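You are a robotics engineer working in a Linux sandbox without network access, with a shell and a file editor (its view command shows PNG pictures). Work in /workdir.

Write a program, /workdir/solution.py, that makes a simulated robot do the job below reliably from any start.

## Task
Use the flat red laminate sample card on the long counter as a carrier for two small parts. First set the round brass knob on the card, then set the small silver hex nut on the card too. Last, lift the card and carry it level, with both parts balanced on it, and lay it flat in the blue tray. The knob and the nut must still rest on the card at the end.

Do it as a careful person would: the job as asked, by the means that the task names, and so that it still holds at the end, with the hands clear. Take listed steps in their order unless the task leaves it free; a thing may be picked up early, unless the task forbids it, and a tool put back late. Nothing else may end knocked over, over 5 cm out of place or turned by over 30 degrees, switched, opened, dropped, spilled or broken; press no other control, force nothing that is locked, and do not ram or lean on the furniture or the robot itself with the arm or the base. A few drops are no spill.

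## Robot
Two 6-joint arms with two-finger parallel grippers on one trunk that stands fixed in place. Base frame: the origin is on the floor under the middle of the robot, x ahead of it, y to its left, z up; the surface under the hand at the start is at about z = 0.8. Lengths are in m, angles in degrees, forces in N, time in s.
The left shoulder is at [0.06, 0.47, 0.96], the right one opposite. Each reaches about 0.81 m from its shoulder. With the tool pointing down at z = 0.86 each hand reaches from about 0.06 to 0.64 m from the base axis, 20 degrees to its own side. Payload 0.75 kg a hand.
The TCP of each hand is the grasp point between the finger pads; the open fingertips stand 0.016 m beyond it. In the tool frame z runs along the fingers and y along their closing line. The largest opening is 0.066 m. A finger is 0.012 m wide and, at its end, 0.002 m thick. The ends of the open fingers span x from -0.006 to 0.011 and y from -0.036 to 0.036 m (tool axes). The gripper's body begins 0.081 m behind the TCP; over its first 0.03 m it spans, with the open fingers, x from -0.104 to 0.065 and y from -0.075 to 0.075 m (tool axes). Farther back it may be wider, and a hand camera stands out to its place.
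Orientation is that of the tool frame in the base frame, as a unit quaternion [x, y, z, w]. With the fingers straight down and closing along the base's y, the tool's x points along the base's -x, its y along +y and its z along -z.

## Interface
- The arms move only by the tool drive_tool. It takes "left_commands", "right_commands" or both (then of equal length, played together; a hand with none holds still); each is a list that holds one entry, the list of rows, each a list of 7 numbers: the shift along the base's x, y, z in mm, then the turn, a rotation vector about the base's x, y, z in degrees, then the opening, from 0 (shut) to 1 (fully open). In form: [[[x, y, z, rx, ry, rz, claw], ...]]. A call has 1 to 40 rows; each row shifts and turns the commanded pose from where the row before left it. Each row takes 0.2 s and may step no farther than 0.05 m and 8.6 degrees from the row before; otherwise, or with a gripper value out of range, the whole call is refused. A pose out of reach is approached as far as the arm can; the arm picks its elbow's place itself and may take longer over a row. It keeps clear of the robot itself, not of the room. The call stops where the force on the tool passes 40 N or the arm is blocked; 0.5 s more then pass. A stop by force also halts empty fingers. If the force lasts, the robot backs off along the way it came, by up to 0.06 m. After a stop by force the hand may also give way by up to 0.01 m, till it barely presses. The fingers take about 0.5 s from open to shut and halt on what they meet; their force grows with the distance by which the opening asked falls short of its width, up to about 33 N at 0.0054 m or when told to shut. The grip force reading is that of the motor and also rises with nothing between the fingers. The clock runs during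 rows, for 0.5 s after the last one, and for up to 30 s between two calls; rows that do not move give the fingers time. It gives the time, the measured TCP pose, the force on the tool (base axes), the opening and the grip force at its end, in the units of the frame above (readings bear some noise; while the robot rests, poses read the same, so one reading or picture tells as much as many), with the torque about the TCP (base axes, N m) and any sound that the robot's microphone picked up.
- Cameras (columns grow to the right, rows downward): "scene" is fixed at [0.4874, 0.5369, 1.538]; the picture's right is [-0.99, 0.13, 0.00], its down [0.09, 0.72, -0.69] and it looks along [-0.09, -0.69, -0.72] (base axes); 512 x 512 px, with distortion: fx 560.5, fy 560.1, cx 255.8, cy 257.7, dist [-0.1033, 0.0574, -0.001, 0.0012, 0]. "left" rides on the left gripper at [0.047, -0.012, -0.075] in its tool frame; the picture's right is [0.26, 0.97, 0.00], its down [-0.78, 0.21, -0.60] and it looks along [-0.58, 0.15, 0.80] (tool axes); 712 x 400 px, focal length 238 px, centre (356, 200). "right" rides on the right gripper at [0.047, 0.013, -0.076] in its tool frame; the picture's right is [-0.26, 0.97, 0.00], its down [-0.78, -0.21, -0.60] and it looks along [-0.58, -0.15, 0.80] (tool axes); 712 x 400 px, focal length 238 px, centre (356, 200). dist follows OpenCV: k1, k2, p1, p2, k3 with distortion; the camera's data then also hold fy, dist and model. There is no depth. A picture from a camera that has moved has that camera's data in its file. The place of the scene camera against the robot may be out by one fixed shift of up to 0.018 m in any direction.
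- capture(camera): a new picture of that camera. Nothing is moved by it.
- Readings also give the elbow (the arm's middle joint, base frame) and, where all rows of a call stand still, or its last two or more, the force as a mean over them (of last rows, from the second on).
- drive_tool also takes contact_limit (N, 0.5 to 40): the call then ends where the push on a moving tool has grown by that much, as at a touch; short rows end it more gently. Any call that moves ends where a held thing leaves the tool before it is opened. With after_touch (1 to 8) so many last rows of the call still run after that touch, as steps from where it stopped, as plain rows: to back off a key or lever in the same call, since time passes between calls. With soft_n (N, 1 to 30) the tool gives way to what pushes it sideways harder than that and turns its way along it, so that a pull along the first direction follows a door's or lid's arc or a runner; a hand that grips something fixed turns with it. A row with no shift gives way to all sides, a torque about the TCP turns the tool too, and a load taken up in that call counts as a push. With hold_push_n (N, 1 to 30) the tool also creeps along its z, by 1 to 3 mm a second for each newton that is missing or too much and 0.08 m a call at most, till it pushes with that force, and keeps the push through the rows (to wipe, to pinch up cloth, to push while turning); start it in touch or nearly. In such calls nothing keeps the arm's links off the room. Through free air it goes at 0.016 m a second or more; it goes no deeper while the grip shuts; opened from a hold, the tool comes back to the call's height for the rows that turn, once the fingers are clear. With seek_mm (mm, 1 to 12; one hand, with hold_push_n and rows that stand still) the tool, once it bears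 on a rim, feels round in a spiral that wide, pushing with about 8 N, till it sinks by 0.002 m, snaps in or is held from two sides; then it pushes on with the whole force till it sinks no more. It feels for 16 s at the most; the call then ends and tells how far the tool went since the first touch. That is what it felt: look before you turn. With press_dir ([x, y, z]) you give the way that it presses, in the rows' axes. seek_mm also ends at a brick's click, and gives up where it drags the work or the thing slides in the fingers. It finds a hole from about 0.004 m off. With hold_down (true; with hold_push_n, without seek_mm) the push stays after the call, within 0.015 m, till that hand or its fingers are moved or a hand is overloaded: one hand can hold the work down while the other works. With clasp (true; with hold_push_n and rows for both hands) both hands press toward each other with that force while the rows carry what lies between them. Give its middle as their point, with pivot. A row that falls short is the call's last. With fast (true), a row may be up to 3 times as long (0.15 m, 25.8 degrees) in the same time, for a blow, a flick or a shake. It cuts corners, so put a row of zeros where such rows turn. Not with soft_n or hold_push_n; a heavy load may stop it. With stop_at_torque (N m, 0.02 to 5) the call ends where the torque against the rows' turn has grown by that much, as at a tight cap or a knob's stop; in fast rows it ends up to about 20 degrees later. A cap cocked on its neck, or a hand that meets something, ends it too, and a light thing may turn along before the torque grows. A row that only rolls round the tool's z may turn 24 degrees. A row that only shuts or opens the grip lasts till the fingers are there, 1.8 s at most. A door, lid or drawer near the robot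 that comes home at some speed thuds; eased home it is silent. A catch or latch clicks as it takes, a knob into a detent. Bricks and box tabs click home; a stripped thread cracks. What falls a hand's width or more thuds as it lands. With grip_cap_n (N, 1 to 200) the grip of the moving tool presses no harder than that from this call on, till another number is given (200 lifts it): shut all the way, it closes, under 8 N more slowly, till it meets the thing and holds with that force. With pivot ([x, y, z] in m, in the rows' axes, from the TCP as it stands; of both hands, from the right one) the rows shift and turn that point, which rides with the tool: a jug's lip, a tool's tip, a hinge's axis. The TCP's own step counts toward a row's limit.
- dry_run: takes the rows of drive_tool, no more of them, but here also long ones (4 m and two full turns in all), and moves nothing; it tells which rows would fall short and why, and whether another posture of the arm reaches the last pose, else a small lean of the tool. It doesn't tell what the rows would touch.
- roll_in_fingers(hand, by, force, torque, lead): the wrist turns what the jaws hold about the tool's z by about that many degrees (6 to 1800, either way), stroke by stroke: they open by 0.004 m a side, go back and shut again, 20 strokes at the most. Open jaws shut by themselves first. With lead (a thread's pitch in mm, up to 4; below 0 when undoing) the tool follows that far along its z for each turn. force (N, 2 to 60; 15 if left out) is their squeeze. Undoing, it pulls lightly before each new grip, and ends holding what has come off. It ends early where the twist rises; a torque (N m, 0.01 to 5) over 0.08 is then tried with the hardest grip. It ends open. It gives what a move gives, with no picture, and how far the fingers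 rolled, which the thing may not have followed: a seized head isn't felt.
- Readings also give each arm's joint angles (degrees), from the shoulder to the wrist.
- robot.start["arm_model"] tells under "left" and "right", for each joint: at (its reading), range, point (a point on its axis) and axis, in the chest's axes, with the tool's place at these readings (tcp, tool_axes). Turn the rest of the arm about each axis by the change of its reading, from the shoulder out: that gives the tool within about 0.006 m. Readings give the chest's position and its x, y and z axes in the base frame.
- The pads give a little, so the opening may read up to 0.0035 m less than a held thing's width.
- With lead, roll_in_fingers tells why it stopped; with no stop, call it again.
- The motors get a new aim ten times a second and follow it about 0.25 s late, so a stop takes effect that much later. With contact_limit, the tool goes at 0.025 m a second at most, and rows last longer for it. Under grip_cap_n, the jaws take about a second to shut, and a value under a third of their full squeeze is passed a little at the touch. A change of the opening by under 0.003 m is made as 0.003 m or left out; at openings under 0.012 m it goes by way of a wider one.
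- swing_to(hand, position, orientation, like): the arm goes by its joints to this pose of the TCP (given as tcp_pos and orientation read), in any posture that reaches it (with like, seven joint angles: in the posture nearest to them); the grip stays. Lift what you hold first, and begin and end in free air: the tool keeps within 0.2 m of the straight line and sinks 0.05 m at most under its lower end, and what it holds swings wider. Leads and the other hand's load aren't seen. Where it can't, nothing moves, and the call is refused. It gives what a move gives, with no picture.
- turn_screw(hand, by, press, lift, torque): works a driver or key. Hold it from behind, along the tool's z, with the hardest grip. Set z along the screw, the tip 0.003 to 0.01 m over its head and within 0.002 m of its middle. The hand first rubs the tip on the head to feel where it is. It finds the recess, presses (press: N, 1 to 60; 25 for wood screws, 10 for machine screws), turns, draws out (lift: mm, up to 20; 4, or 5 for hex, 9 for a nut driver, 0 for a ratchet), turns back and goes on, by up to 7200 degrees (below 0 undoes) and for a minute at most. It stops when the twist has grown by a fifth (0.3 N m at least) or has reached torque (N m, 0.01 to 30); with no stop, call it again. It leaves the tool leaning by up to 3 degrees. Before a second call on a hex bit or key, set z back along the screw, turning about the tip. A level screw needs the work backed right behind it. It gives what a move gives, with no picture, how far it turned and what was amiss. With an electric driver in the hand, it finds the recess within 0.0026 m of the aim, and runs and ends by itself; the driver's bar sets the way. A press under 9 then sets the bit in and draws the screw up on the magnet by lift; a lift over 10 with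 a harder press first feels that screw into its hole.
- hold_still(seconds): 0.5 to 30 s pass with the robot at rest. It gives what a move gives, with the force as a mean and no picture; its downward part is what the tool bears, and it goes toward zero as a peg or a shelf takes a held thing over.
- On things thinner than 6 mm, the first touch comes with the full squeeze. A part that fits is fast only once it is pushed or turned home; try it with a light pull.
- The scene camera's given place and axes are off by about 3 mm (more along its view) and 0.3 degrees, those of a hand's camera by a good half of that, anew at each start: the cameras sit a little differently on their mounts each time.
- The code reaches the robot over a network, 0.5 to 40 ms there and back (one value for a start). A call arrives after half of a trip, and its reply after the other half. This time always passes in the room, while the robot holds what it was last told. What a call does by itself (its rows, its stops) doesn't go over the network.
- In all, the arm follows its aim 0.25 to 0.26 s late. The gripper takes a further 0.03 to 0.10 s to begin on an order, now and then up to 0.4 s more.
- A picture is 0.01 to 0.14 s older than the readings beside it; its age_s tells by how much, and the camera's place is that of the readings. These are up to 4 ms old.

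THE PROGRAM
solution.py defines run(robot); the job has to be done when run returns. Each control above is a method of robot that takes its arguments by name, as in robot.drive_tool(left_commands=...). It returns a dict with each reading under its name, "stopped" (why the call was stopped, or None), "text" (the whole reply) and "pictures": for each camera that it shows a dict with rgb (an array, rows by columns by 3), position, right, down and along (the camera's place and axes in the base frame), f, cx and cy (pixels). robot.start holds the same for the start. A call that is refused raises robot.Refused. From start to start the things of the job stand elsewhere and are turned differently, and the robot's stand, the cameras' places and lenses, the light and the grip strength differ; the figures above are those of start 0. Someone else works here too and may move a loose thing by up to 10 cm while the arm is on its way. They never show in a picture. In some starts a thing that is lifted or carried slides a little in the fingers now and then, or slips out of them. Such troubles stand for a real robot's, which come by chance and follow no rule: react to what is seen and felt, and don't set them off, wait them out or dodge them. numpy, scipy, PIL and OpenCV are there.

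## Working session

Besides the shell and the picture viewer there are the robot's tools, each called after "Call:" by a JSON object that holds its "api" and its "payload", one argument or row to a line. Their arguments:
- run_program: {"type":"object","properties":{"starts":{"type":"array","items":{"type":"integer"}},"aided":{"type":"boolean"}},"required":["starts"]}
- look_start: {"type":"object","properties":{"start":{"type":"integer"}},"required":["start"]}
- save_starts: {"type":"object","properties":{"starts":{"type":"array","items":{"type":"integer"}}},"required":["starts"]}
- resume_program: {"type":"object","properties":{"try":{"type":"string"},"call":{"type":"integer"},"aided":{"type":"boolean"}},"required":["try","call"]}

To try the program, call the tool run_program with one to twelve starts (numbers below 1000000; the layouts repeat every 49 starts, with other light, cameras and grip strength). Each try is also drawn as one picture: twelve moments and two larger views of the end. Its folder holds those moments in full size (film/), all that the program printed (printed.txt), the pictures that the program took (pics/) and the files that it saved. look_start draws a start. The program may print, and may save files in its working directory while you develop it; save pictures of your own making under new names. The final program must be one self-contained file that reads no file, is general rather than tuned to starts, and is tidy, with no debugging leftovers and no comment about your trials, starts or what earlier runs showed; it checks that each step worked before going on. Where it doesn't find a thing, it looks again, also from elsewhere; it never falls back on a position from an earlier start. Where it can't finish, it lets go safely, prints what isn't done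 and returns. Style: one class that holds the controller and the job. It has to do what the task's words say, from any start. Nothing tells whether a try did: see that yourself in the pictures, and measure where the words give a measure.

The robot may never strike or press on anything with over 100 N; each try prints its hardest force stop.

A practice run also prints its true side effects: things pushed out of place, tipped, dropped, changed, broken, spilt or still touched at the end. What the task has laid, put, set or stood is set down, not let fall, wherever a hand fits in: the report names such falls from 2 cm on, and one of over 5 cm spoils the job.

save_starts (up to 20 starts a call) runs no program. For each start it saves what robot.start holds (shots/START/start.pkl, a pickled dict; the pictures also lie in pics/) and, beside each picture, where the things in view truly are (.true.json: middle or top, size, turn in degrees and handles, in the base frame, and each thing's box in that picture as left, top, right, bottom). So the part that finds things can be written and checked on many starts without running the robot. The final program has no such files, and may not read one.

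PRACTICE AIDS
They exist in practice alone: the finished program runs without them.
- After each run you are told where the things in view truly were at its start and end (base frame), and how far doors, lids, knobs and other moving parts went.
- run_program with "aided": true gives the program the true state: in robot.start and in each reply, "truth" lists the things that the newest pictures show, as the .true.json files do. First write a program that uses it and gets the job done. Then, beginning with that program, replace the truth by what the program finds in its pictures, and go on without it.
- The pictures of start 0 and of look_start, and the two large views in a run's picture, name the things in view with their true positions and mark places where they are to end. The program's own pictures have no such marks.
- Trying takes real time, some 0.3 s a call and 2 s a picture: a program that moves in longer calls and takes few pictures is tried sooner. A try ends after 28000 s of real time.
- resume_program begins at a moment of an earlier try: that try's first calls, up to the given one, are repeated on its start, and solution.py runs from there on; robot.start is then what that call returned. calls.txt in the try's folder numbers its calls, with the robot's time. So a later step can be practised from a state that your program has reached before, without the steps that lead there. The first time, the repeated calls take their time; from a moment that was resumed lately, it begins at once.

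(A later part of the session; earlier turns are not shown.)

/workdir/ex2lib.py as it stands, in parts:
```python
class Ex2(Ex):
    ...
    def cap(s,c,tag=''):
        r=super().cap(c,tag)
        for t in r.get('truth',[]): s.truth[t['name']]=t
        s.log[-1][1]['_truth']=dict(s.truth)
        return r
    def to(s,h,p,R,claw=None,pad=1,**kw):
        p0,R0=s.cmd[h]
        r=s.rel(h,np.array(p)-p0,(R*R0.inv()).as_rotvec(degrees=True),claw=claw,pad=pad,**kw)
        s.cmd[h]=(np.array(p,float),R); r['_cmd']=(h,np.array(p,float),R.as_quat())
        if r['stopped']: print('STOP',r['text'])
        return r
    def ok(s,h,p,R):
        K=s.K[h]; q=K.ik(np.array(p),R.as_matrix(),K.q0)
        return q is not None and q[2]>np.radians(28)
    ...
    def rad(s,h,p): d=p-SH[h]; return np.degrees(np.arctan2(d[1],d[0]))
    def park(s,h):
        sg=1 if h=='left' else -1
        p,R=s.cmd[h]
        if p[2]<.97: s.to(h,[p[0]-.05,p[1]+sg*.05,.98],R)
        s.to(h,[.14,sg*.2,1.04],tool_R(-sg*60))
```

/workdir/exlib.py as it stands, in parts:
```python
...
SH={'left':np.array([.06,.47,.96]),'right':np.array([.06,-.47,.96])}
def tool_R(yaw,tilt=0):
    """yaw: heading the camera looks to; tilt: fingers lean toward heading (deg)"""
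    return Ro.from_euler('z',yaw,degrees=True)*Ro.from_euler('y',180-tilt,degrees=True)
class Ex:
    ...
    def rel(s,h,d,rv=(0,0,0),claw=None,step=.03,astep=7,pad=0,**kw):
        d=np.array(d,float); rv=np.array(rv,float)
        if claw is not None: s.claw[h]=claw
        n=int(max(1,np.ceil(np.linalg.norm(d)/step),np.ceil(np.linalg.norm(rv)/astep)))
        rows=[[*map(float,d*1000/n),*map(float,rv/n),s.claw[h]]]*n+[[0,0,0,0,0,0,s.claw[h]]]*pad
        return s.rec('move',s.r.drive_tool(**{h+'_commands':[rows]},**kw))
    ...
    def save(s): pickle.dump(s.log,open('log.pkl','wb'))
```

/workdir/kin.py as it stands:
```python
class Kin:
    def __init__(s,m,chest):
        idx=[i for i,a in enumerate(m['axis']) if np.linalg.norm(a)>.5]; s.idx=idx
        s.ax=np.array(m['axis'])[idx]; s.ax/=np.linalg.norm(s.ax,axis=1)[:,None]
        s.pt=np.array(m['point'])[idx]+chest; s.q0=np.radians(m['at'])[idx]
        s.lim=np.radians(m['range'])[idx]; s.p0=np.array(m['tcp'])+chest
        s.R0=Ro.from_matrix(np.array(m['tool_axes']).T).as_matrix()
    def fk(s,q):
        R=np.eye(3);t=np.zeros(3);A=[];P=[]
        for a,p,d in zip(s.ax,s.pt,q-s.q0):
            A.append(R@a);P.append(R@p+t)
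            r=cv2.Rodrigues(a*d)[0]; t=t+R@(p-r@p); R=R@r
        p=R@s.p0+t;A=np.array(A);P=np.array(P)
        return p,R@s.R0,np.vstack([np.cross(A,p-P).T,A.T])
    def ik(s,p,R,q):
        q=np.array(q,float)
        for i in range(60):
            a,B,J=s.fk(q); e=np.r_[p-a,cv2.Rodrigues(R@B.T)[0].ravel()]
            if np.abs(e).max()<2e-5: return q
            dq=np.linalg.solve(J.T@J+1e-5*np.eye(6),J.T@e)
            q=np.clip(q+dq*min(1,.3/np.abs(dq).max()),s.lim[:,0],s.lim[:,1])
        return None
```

View /workdir/m.png

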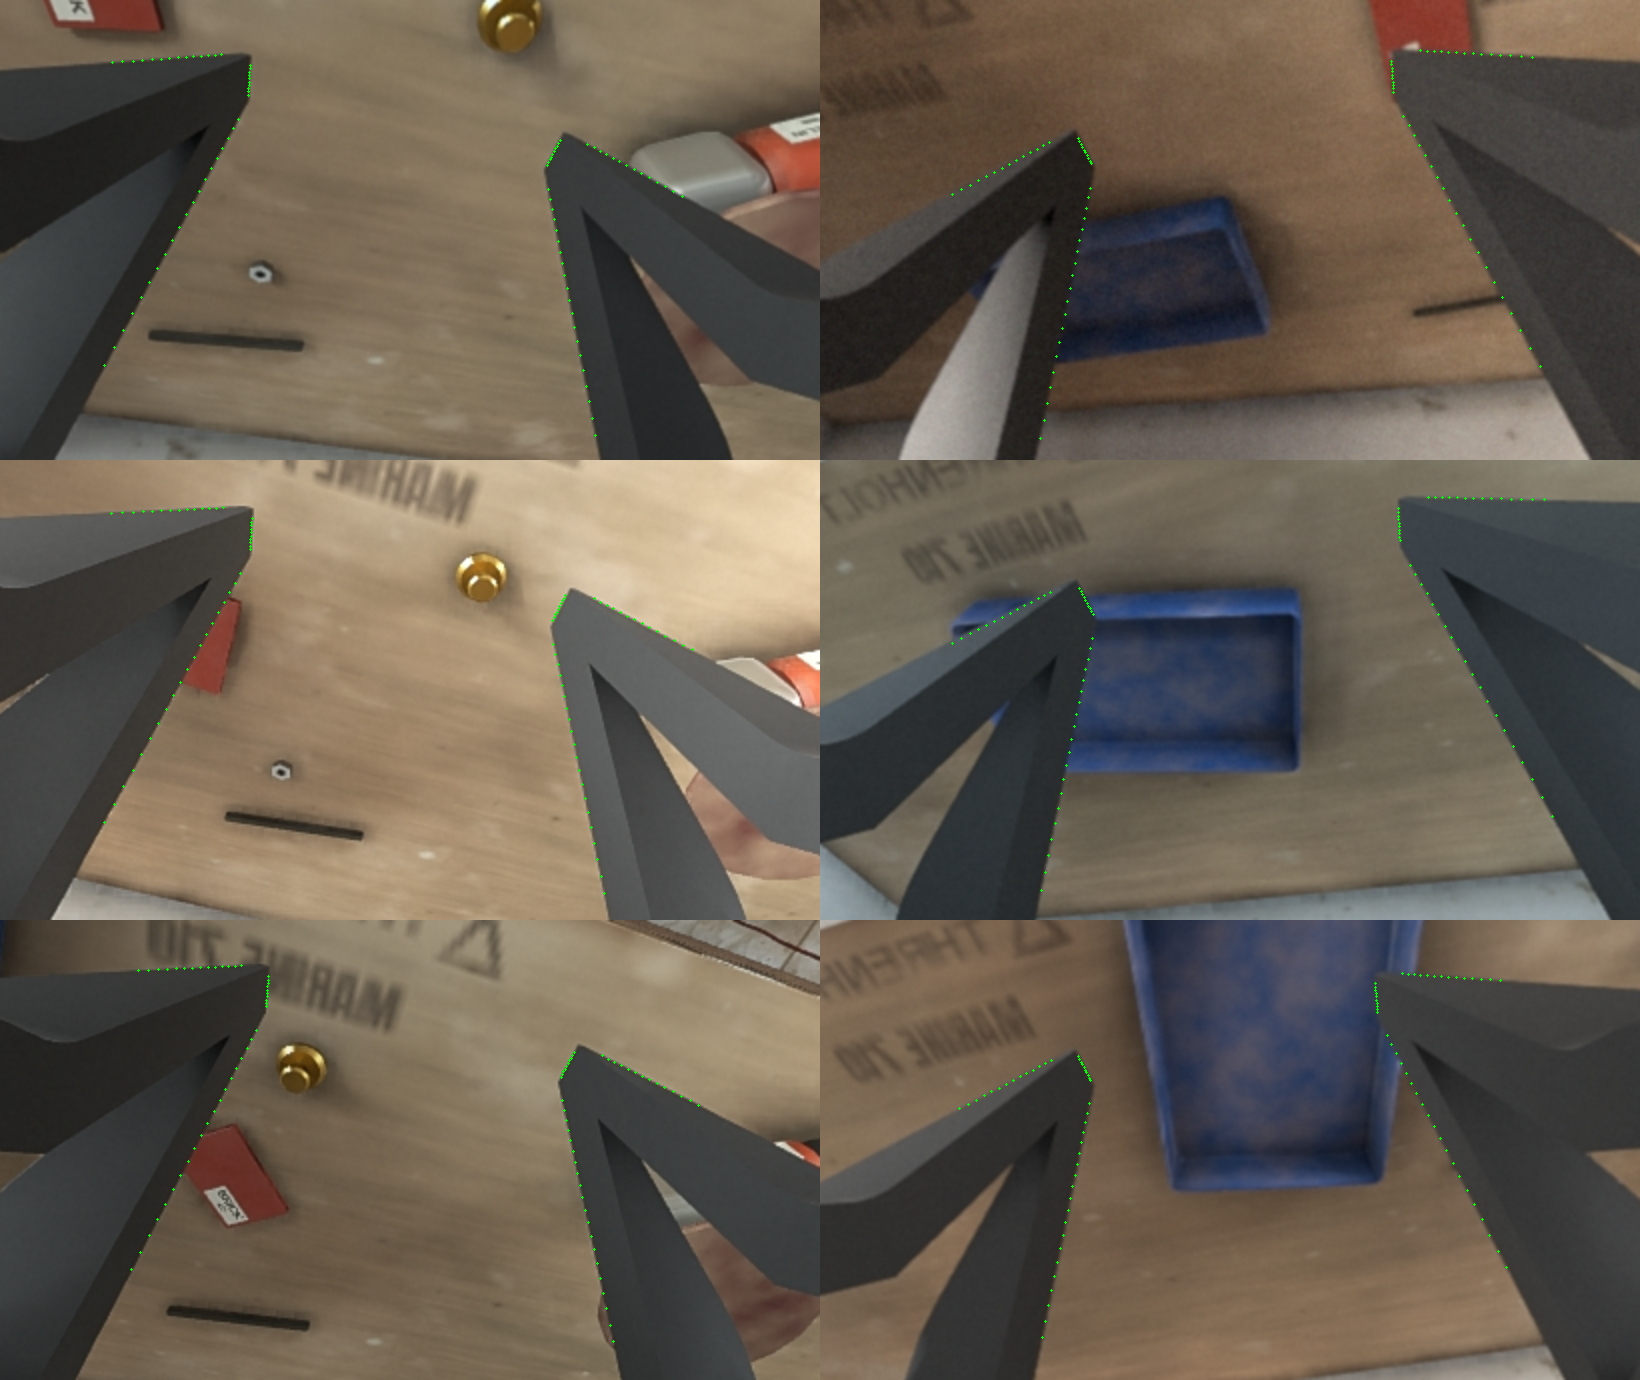

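```bash
cd /workdir; cat > e3.py <<'E'
def run(robot):
    e=Ex2(robot)
    e.park('left');e.park('right'); e.cap('scene','parked')
    nut=e.c('hex nut'); hn=min(SH,key=lambda h:np.linalg.norm(SH[h]-nut))
    for h in SH:
        name='hex nut' if h==hn else 'cabinet knob'
        if h!=hn and np.linalg.norm((SH[h]-e.c(name))[:2])>.7: name='laminate sample'
        c=e.c(name); yaw=e.rad(h,c)
        for tilt in range(0,45,5):
            R=tool_R(yaw,tilt)
            if e.ok(h,c+[0,0,.02],R) and e.ok(h,c-R.apply([0,0,.09]),R): break
        e.to(h,c-R.apply([0,0,.09])+[0,0,.02],R); e.cap(h,name)
        c=e.c(name)
        e.to(h,c+[0,0,.05],R)
        for cl in (1,.75,.5,.3):
            e.rel(h,[0,0,0],claw=cl,pad=4); e.cap(h,name+' claw')
        e.rel(h,[0,0,0],claw=.6,pad=2)
        e.to(h,c+[0,0,.025],R); e.cap(h,name+' low')
        e.to(h,c-R.apply([0,0,.09])+[0,0,.03],R)
        e.park(h)
    e.save()
E
cat exlib.py kin.py ex2lib.py e3.py > solution.py
```

```text
(no output)
```

Call:
{"api": "run_program", "payload": {
  "starts": [2,3,6,9,12,13,19,25,28,35,42,44],
  "aided": true
}}

```text
start 2: the program ran to its end; ended at 45 s after 37 calls; force stops 0; side effects: none; picture: runs/006_start2/film.png
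truly, at the start (base frame, m): cabinet knob middle [0.447, 0.057, 0.813], turned 144.0 degrees; laminate sample middle [0.557, 0.023, 0.803], turned 36.0 degrees; hex nut middle [0.605, -0.079, 0.803], turned 71.0 degrees; parts tray middle [0.43, -0.203, 0.82], turned 168.0 degrees; disc sander middle [0.423, 0.386, 0.856], turned -58.0 degrees; masonry bit middle [0.72, 0.049, 0.805], turned -82.0 degrees
truly, at the end (base frame, m): cabinet knob middle [0.447, 0.057, 0.813], turned 144.0 degrees; laminate sample middle [0.557, 0.023, 0.803], turned 36.0 degrees; hex nut middle [0.605, -0.079, 0.803], turned 71.0 degrees; parts tray middle [0.43, -0.203, 0.82], turned 168.0 degrees; disc sander switch middle [0.426, 0.38, 0.871], slid to -0.0 (shut 0.0, open 0.012); disc sander middle [0.423, 0.386, 0.856], turned -58.0 degrees
truly, parts that move: disc sander switch slides from 0 (shut) to 12 (open) mm: -0 at the start, -0 to -0 on the way, -0 at the end

start 3: the program ran to its end; ended at 43 s after 37 calls; force stops 0; side effects: none; picture: runs/006_start3/film.png
truly, at the start (base frame, m): cabinet knob middle [0.344, 0.071, 0.813], turned 65.0 degrees; laminate sample middle [0.436, -0.139, 0.803], turned -152.0 degrees; hex nut middle [0.499, -0.016, 0.803], turned 100.0 degrees; parts tray middle [0.452, -0.408, 0.82], turned 128.0 degrees; disc sander switch middle [0.376, 0.33, 0.871], slid to -0.0 (shut 0.0, open 0.012); disc sander middle [0.373, 0.336, 0.856], turned -58.0 degrees
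truly, at the end (base frame, m): cabinet knob middle [0.344, 0.071, 0.813], turned 65.0 degrees; laminate sample middle [0.436, -0.139, 0.803], turned -152.0 degrees; hex nut middle [0.499, -0.016, 0.803], turned 100.0 degrees; parts tray middle [0.452, -0.408, 0.82], turned 128.0 degrees; disc sander switch middle [0.376, 0.33, 0.871], slid to -0.0 (shut 0.0, open 0.012); disc sander middle [0.373, 0.336, 0.856], turned -58.0 degrees
truly, parts that move: disc sander switch slides from 0 (shut) to 12 (open) mm: -0 at the start, -0 to -0 on the way, -0 at the end

start 6: the program ran to its end; ended at 45 s after 37 calls; force stops 0; side effects: none; picture: runs/006_start6/film.png
truly, at the start (base frame, m): cabinet knob middle [0.372, 0.05, 0.813], turned -158.0 degrees; laminate sample middle [0.329, -0.091, 0.803], turned 157.0 degrees; hex nut middle [0.555, -0.076, 0.803], turned -81.0 degrees; parts tray middle [0.489, -0.341, 0.82], turned 78.0 degrees; disc sander switch middle [0.376, 0.33, 0.871], slid to -0.0 (shut 0.0, open 0.012); disc sander middle [0.373, 0.336, 0.856], turned -58.0 degrees
truly, at the end (base frame, m): cabinet knob middle [0.406, -0.029, 0.813], turned -151.0 degrees; laminate sample middle [0.329, -0.091, 0.803], turned 157.0 degrees; hex nut middle [0.555, -0.076, 0.803], turned -81.0 degrees; parts tray middle [0.489, -0.341, 0.82], turned 78.0 degrees; disc sander switch middle [0.376, 0.33, 0.871], slid to -0.0 (shut 0.0, open 0.012); disc sander middle [0.373, 0.336, 0.856], turned -58.0 degrees
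truly, parts that move: disc sander switch slides from 0 (shut) to 12 (open) mm: -0 at the start, -0 to -0 on the way, -0 at the end

start 9: the program ran to its end; ended at 45 s after 37 calls; force stops 0; side effects: none; picture: runs/006_start9/film.png
truly, at the start (base frame, m): cabinet knob middle [0.435, -0.011, 0.813], turned -95.0 degrees; laminate sample middle [0.551, 0.032, 0.803], turned -125.0 degrees; hex nut middle [0.57, -0.057, 0.803], turned 166.0 degrees; parts tray middle [0.494, -0.312, 0.82], turned 94.0 degrees; disc sander switch middle [0.376, 0.38, 0.871], slid to -0.0 (shut 0.0, open 0.012); disc sander middle [0.373, 0.386, 0.856], turned -58.0 degrees; masonry bit middle [0.67, 0.049, 0.805], turned -82.0 degrees
truly, at the end (base frame, m): cabinet knob middle [0.447, -0.061, 0.813], turned -96.0 degrees; laminate sample middle [0.551, 0.032, 0.803], turned -125.0 degrees; hex nut middle [0.57, -0.057, 0.803], turned 166.0 degrees; parts tray middle [0.494, -0.312, 0.82], turned 94.0 degrees; disc sander switch middle [0.376, 0.38, 0.871], slid to -0.0 (shut 0.0, open 0.012); disc sander middle [0.373, 0.386, 0.856], turned -58.0 degrees
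truly, parts that move: disc sander switch slides from 0 (shut) to 12 (open) mm: -0 at the start, -0 to -0 on the way, -0 at the end

start 12: the program ran to its end; ended at 48 s after 37 calls; force stops 0; side effects: none; picture: runs/006_start12/film.png
truly, at the start (base frame, m): cabinet knob middle [0.57, 0.058, 0.813], turned 101.0 degrees; laminate sample middle [0.37, 0.033, 0.803], turned -156.0 degrees; hex nut middle [0.635, -0.058, 0.803], turned 21.0 degrees; parts tray middle [0.464, -0.229, 0.82], turned -12.0 degrees; disc sander switch middle [0.426, 0.38, 0.871], slid to -0.0 (shut 0.0, open 0.012); disc sander middle [0.423, 0.386, 0.856], turned -58.0 degrees
truly, at the end (base frame, m): cabinet knob middle [0.57, 0.058, 0.813], turned 101.0 degrees; laminate sample middle [0.37, 0.033, 0.803], turned -156.0 degrees; hex nut middle [0.635, -0.058, 0.803], turned 21.0 degrees; parts tray middle [0.464, -0.229, 0.82], turned -12.0 degrees; disc sander switch middle [0.426, 0.38, 0.871], slid to -0.0 (shut 0.0, open 0.012); disc sander middle [0.423, 0.386, 0.856], turned -58.0 degrees
truly, parts that move: disc sander switch slides from 0 (shut) to 12 (open) mm: -0 at the start, -0 to -0 on the way, -0 at the end

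start 13: the program ran to its end; ended at 44 s after 37 calls; force stops 0; side effects: none; picture: runs/006_start13/film.png
truly, at the start (base frame, m): cabinet knob middle [0.47, 0.129, 0.813], turned 126.0 degrees; laminate sample middle [0.397, -0.03, 0.803], turned 74.0 degrees; hex nut middle [0.571, -0.074, 0.803], turned -71.0 degrees; parts tray middle [0.591, -0.295, 0.82], turned 63.0 degrees; disc sander middle [0.423, 0.386, 0.856], turned -58.0 degrees; masonry bit middle [0.72, 0.049, 0.805], turned -82.0 degrees
truly, at the end (base frame, m): cabinet knob middle [0.47, 0.129, 0.813], turned 126.0 degrees; laminate sample middle [0.397, -0.03, 0.803], turned 74.0 degrees; hex nut middle [0.571, -0.074, 0.803], turned -71.0 degrees; parts tray middle [0.591, -0.295, 0.82], turned 63.0 degrees; disc sander switch middle [0.426, 0.38, 0.871], slid to -0.0 (shut 0.0, open 0.012); disc sander middle [0.423, 0.386, 0.856], turned -58.0 degrees
truly, parts that move: disc sander switch slides from 0 (shut) to 12 (open) mm: -0 at the start, -0 to -0 on the way, -0 at the end

start 19: the program ran to its end; ended at 43 s after 37 calls; force stops 1, the hardest at 40 N; side effects: none; picture: runs/006_start19/film.png
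truly, at the start (base frame, m): cabinet knob middle [0.438, 0.123, 0.813], turned 36.0 degrees; laminate sample middle [0.306, -0.147, 0.803], turned 154.0 degrees; hex nut middle [0.505, -0.075, 0.803], turned -37.0 degrees; parts tray middle [0.397, -0.376, 0.82], turned -125.0 degrees; disc sander switch middle [0.376, 0.33, 0.871], slid to -0.0 (shut 0.0, open 0.012); disc sander middle [0.373, 0.336, 0.856], turned -58.0 degrees; masonry bit middle [0.67, -0.001, 0.805], turned -82.0 degrees
truly, at the end (base frame, m): cabinet knob middle [0.369, 0.182, 0.813], turned 29.0 degrees; laminate sample middle [0.306, -0.147, 0.803], turned 154.0 degrees; hex nut middle [0.505, -0.075, 0.803], turned -37.0 degrees; parts tray middle [0.397, -0.376, 0.82], turned -125.0 degrees; disc sander switch middle [0.376, 0.33, 0.871], slid to -0.0 (shut 0.0, open 0.012); disc sander middle [0.373, 0.336, 0.856], turned -58.0 degrees
truly, parts that move: disc sander switch slides from 0 (shut) to 12 (open) mm: -0 at the start, -0 to -0 on the way, -0 at the end
STOP clock: 40.0
left_tcp_pos: [0.1412, 0.1977, 1.0447]
left_orientation: [0.499, 0.866, -0.003, -0.007]
left_ft_force: [1.0, -0.9, 2.2]
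left_wrist_torque: [0.25, 0.14, 0.03]
left_width: 0.04
left_finger_force: 0.1
left_joint angles: [72.8, -13.8, 0.0, 107.9, 0.9, 86.3, 12.8]
left_elbow: [0.056, 0.4829, 1.2661]
right_tcp_pos: [0.4924, -0.0858, 0.9037]
right_orientation: [-0.358, 0.934, 0.012, 0.016]
right_ft_force: [-27.4, -24.2, -6.2]
right_wrist_torque: [0.33, -0.25, 0.01]
right_width: 0.04
right_finger_force: 0.1
right_joint angles: [41.4, 51.1, 0.0, 38.7, 0.7, 88.1, -0.6]
right_elbow: [0.2631, -0.2912, 1.1021]
right joints allow a turn about the tool's z of: [170.0, -170.0]
chest position: [0.0, -0.0, 0.9599]
chest axes: [[1.0, 0.0, 0.0], [0.0, 1.0, 0.0], [0.0, 0.0, 1.0]]
stops so far: 1, the hardest at 40 N
stopped in row 2 (right hand): the force on the tool passed its limit at 40 N (the readings are from after the stop); the commanded pose is now the measured one

start 25: the program ran to its end; ended at 47 s after 37 calls; force stops 0; side effects: none; picture: runs/006_start25/film.png
truly, at the start (base frame, m): cabinet knob middle [0.484, 0.323, 0.813], turned -139.0 degrees; laminate sample middle [0.486, 0.079, 0.803], turned -99.0 degrees; hex nut middle [0.619, 0.128, 0.803], turned -4.0 degrees; parts tray middle [0.431, -0.164, 0.82], turned -137.0 degrees; disc sander switch middle [0.426, 0.53, 0.871], slid to -0.0 (shut 0.0, open 0.012); disc sander middle [0.423, 0.536, 0.856], turned -58.0 degrees
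truly, at the end (base frame, m): cabinet knob middle [0.484, 0.323, 0.813], turned -139.0 degrees; laminate sample middle [0.481, 0.072, 0.803], turned -100.0 degrees; hex nut middle [0.664, 0.103, 0.803], turned 4.0 degrees; parts tray middle [0.431, -0.164, 0.82], turned -137.0 degrees
truly, parts that move: disc sander switch slides from 0 (shut) to 12 (open) mm: -0 at the start, -0 to -0 on the way, -0 at the end

start 28: the program ran to its end; ended at 45 s after 37 calls; force stops 0; side effects: none; picture: runs/006_start28/film.png
truly, at the start (base frame, m): cabinet knob middle [0.315, 0.064, 0.813], turned 7.0 degrees; laminate sample middle [0.352, -0.062, 0.803], turned -97.0 degrees; hex nut middle [0.465, 0.024, 0.803], turned 47.0 degrees; parts tray middle [0.518, -0.403, 0.82], turned -173.0 degrees; disc sander switch middle [0.376, 0.33, 0.871], slid to -0.0 (shut 0.0, open 0.012); disc sander middle [0.373, 0.336, 0.856], turned -58.0 degrees; masonry bit middle [0.67, -0.001, 0.805], turned -82.0 degrees
truly, at the end (base frame, m): cabinet knob middle [0.315, 0.064, 0.813], turned 7.0 degrees; laminate sample middle [0.352, -0.062, 0.803], turned -97.0 degrees; hex nut middle [0.389, 0.018, 0.803], turned 50.0 degrees; parts tray middle [0.518, -0.403, 0.82], turned -173.0 degrees; disc sander switch middle [0.376, 0.33, 0.871], slid to -0.0 (shut 0.0, open 0.012); disc sander middle [0.373, 0.336, 0.856], turned -58.0 degrees
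truly, parts that move: disc sander switch slides from 0 (shut) to 12 (open) mm: -0 at the start, -0 to -0 on the way, -0 at the end

start 35: the program ran to its end; ended at 44 s after 37 calls; force stops 0; side effects: none; picture: runs/006_start35/film.png
truly, at the start (base frame, m): cabinet knob middle [0.362, 0.036, 0.813], turned -47.0 degrees; laminate sample middle [0.545, -0.076, 0.803], turned 55.0 degrees; hex nut middle [0.597, 0.018, 0.803], turned 74.0 degrees; parts tray middle [0.527, -0.298, 0.82], turned -9.0 degrees; disc sander switch middle [0.426, 0.38, 0.871], slid to -0.0 (shut 0.0, open 0.012); disc sander middle [0.423, 0.386, 0.856], turned -58.0 degrees; masonry bit middle [0.72, 0.049, 0.805], turned -82.0 degrees
truly, at the end (base frame, m): cabinet knob middle [0.362, 0.036, 0.813], turned -47.0 degrees; laminate sample middle [0.545, -0.076, 0.803], turned 55.0 degrees; hex nut middle [0.597, 0.018, 0.803], turned 74.0 degrees; parts tray middle [0.527, -0.298, 0.82], turned -9.0 degrees; disc sander switch middle [0.426, 0.38, 0.871], slid to -0.0 (shut 0.0, open 0.012); disc sander middle [0.423, 0.386, 0.856], turned -58.0 degrees
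truly, parts that move: disc sander switch slides from 0 (shut) to 12 (open) mm: -0 at the start, -0 to -0 on the way, -0 at the end

start 42: the program ran to its end; ended at 44 s after 37 calls; force stops 0; side effects: none; picture: runs/006_start42/film.png
truly, at the start (base frame, m): cabinet knob middle [0.39, 0.076, 0.813], turned 102.0 degrees; laminate sample middle [0.472, -0.156, 0.803], turned 91.0 degrees; hex nut middle [0.541, -0.114, 0.803], turned 6.0 degrees; parts tray middle [0.427, -0.365, 0.82], turned 131.0 degrees; disc sander switch middle [0.376, 0.38, 0.871], slid to -0.0 (shut 0.0, open 0.012); disc sander middle [0.373, 0.386, 0.856], turned -58.0 degrees; masonry bit middle [0.67, 0.049, 0.805], turned -82.0 degrees
truly, at the end (base frame, m): cabinet knob middle [0.39, 0.076, 0.813], turned 102.0 degrees; laminate sample middle [0.472, -0.156, 0.803], turned 91.0 degrees; hex nut middle [0.541, -0.114, 0.803], turned 6.0 degrees; parts tray middle [0.427, -0.365, 0.82], turned 131.0 degrees; disc sander switch middle [0.376, 0.38, 0.871], slid to -0.0 (shut 0.0, open 0.012); disc sander middle [0.373, 0.386, 0.856], turned -58.0 degrees
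truly, parts that move: disc sander switch slides from 0 (shut) to 12 (open) mm: -0 at the start, -0 to -0 on the way, -0 at the end

start 44: the program ran to its end; ended at 46 s after 37 calls; force stops 0; side effects: none; picture: runs/006_start44/film.png
truly, at the start (base frame, m): cabinet knob middle [0.357, 0.039, 0.813], turned 81.0 degrees; laminate sample middle [0.44, 0.005, 0.803], turned 71.0 degrees; hex nut middle [0.529, 0.009, 0.803], turned 34.0 degrees; parts tray middle [0.42, -0.242, 0.82], turned -156.0 degrees; disc sander switch middle [0.426, 0.38, 0.871], slid to -0.0 (shut 0.0, open 0.012); disc sander middle [0.423, 0.386, 0.856], turned -58.0 degrees; masonry bit middle [0.72, 0.049, 0.805], turned -82.0 degrees
truly, at the end (base frame, m): cabinet knob middle [0.357, 0.039, 0.813], turned 81.0 degrees; laminate sample middle [0.44, 0.005, 0.803], turned 71.0 degrees; hex nut middle [0.59, -0.034, 0.803], turned 36.0 degrees; parts tray middle [0.42, -0.242, 0.82], turned -156.0 degrees; disc sander switch middle [0.426, 0.38, 0.871], slid to -0.0 (shut 0.0, open 0.012); disc sander middle [0.423, 0.386, 0.856], turned -58.0 degrees
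truly, parts that move: disc sander switch slides from 0 (shut) to 12 (open) mm: -0 at the start, -0 to -0 on the way, -0 at the end
```

```bash
cd /workdir; ls; ls runs; cat exlib.py kin.py ex2lib.py
```

```text
an1.py
an2.py
an3.py
an4.py
an5.py
an6.py
col.py
e1.py
e2.py
e3.py
e_left.png
e_right.png
ex2lib.py
exlib.py
kin.py
lst.py
m.jpg
m.png
m0.jpg
m12.jpg
m24.jpg
m36.jpg
m48.jpg
mont.py
obs.pkl
pics
runs
shots
solution.py
start0
t.py
vis0.py
vis1.py
004_start0
005_start1
005_start10
005_start22
005_start4
006_start12
006_start13
006_start19
006_start2
006_start25
006_start28
006_start3
006_start35
006_start42
006_start44
006_start6
006_start9
import numpy as np, pickle, cv2, time
from scipy.spatial.transform import Rotation as Ro
np.set_printoptions(precision=4,suppress=True,linewidth=200)
SH={'left':np.array([.06,.47,.96]),'right':np.array([.06,-.47,.96])}
def tool_R(yaw,tilt=0):
    """yaw: heading the camera looks to; tilt: fingers lean toward heading (deg)"""
    return Ro.from_euler('z',yaw,degrees=True)*Ro.from_euler('y',180-tilt,degrees=True)
class Ex:
    def __init__(s,robot):
        s.r=robot; s.last=robot.start; s.log=[]; s.claw={'left':1.,'right':1.}
        s.truth={t['name']:t for t in robot.start.get('truth',[])} if isinstance(robot.start.get('truth'),list) else robot.start.get('truth')
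    def pos(s,h): return np.array(s.last[h+'_tcp_pos'])
    def rot(s,h): return Ro.from_quat(s.last[h+'_orientation'])
    def rec(s,tag,r):
        s.log.append((tag,r))
        if 'left_tcp_pos' in r: s.last=r
        return r
    def rel(s,h,d,rv=(0,0,0),claw=None,step=.03,astep=7,pad=0,**kw):
        d=np.array(d,float); rv=np.array(rv,float)
        if claw is not None: s.claw[h]=claw
        n=int(max(1,np.ceil(np.linalg.norm(d)/step),np.ceil(np.linalg.norm(rv)/astep)))
        rows=[[*map(float,d*1000/n),*map(float,rv/n),s.claw[h]]]*n+[[0,0,0,0,0,0,s.claw[h]]]*pad
        return s.rec('move',s.r.drive_tool(**{h+'_commands':[rows]},**kw))
    def go(s,h,p,R,it=1,**kw):
        for i in range(it):
            r=s.rel(h,np.array(p)-s.pos(h),(R*s.rot(h).inv()).as_rotvec(degrees=True),**kw)
            print(h,'t',r['clock'],'err',(s.pos(h)-p)*1000,(s.rot(h)*R.inv()).as_rotvec(degrees=True).round(2),r['stopped'],r[h+'_ft_force'],r[h+'_joint angles'])
        return r
    def cap(s,c,tag=''):
        r=s.r.capture(camera=c); s.log.append(('cap '+c+' '+tag,dict(r,_state={k:v for k,v in s.last.items() if k!='pictures'}))); return r
    def save(s): pickle.dump(s.log,open('log.pkl','wb'))
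class Kin:
    def __init__(s,m,chest):
        idx=[i for i,a in enumerate(m['axis']) if np.linalg.norm(a)>.5]; s.idx=idx
        s.ax=np.array(m['axis'])[idx]; s.ax/=np.linalg.norm(s.ax,axis=1)[:,None]
        s.pt=np.array(m['point'])[idx]+chest; s.q0=np.radians(m['at'])[idx]
        s.lim=np.radians(m['range'])[idx]; s.p0=np.array(m['tcp'])+chest
        s.R0=Ro.from_matrix(np.array(m['tool_axes']).T).as_matrix()
    def fk(s,q):
        R=np.eye(3);t=np.zeros(3);A=[];P=[]
        for a,p,d in zip(s.ax,s.pt,q-s.q0):
            A.append(R@a);P.append(R@p+t)
            r=cv2.Rodrigues(a*d)[0]; t=t+R@(p-r@p); R=R@r
        p=R@s.p0+t;A=np.array(A);P=np.array(P)
        return p,R@s.R0,np.vstack([np.cross(A,p-P).T,A.T])
    def ik(s,p,R,q):
        q=np.array(q,float)
        for i in range(60):
            a,B,J=s.fk(q); e=np.r_[p-a,cv2.Rodrigues(R@B.T)[0].ravel()]
            if np.abs(e).max()<2e-5: return q
            dq=np.linalg.solve(J.T@J+1e-5*np.eye(6),J.T@e)
            q=np.clip(q+dq*min(1,.3/np.abs(dq).max()),s.lim[:,0],s.lim[:,1])
        return None
class Ex2(Ex):
    def __init__(s,robot):
        super().__init__(robot)
        s.K={h:Kin(robot.start['arm_model'][h],np.array(robot.start['chest position'])) for h in SH}
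        s.cmd={h:(s.pos(h),s.rot(h)) for h in SH}
    def q(s,h): return np.radians(s.last[h+'_joint angles'])[s.K[h].idx]
    def rec(s,tag,r):
        if isinstance(r.get('truth'),list):
            for t in r['truth']: s.truth[t['name']]=t
        return super().rec(tag,r)
    def cap(s,c,tag=''):
        r=super().cap(c,tag)
        for t in r.get('truth',[]): s.truth[t['name']]=t
        s.log[-1][1]['_truth']=dict(s.truth)
        return r
    def to(s,h,p,R,claw=None,pad=1,**kw):
        p0,R0=s.cmd[h]
        r=s.rel(h,np.array(p)-p0,(R*R0.inv()).as_rotvec(degrees=True),claw=claw,pad=pad,**kw)
        s.cmd[h]=(np.array(p,float),R); r['_cmd']=(h,np.array(p,float),R.as_quat())
        if r['stopped']: print('STOP',r['text'])
        return r
    def ok(s,h,p,R):
        K=s.K[h]; q=K.ik(np.array(p),R.as_matrix(),K.q0)
        return q is not None and q[2]>np.radians(28)
    def c(s,n): return np.array(s.truth[n]['centre'])
    def rad(s,h,p): d=p-SH[h]; return np.degrees(np.arctan2(d[1],d[0]))
    def park(s,h):
        sg=1 if h=='left' else -1
        p,R=s.cmd[h]
        if p[2]<.97: s.to(h,[p[0]-.05,p[1]+sg*.05,.98],R)
        s.to(h,[.14,sg*.2,1.04],tool_R(-sg*60))
```

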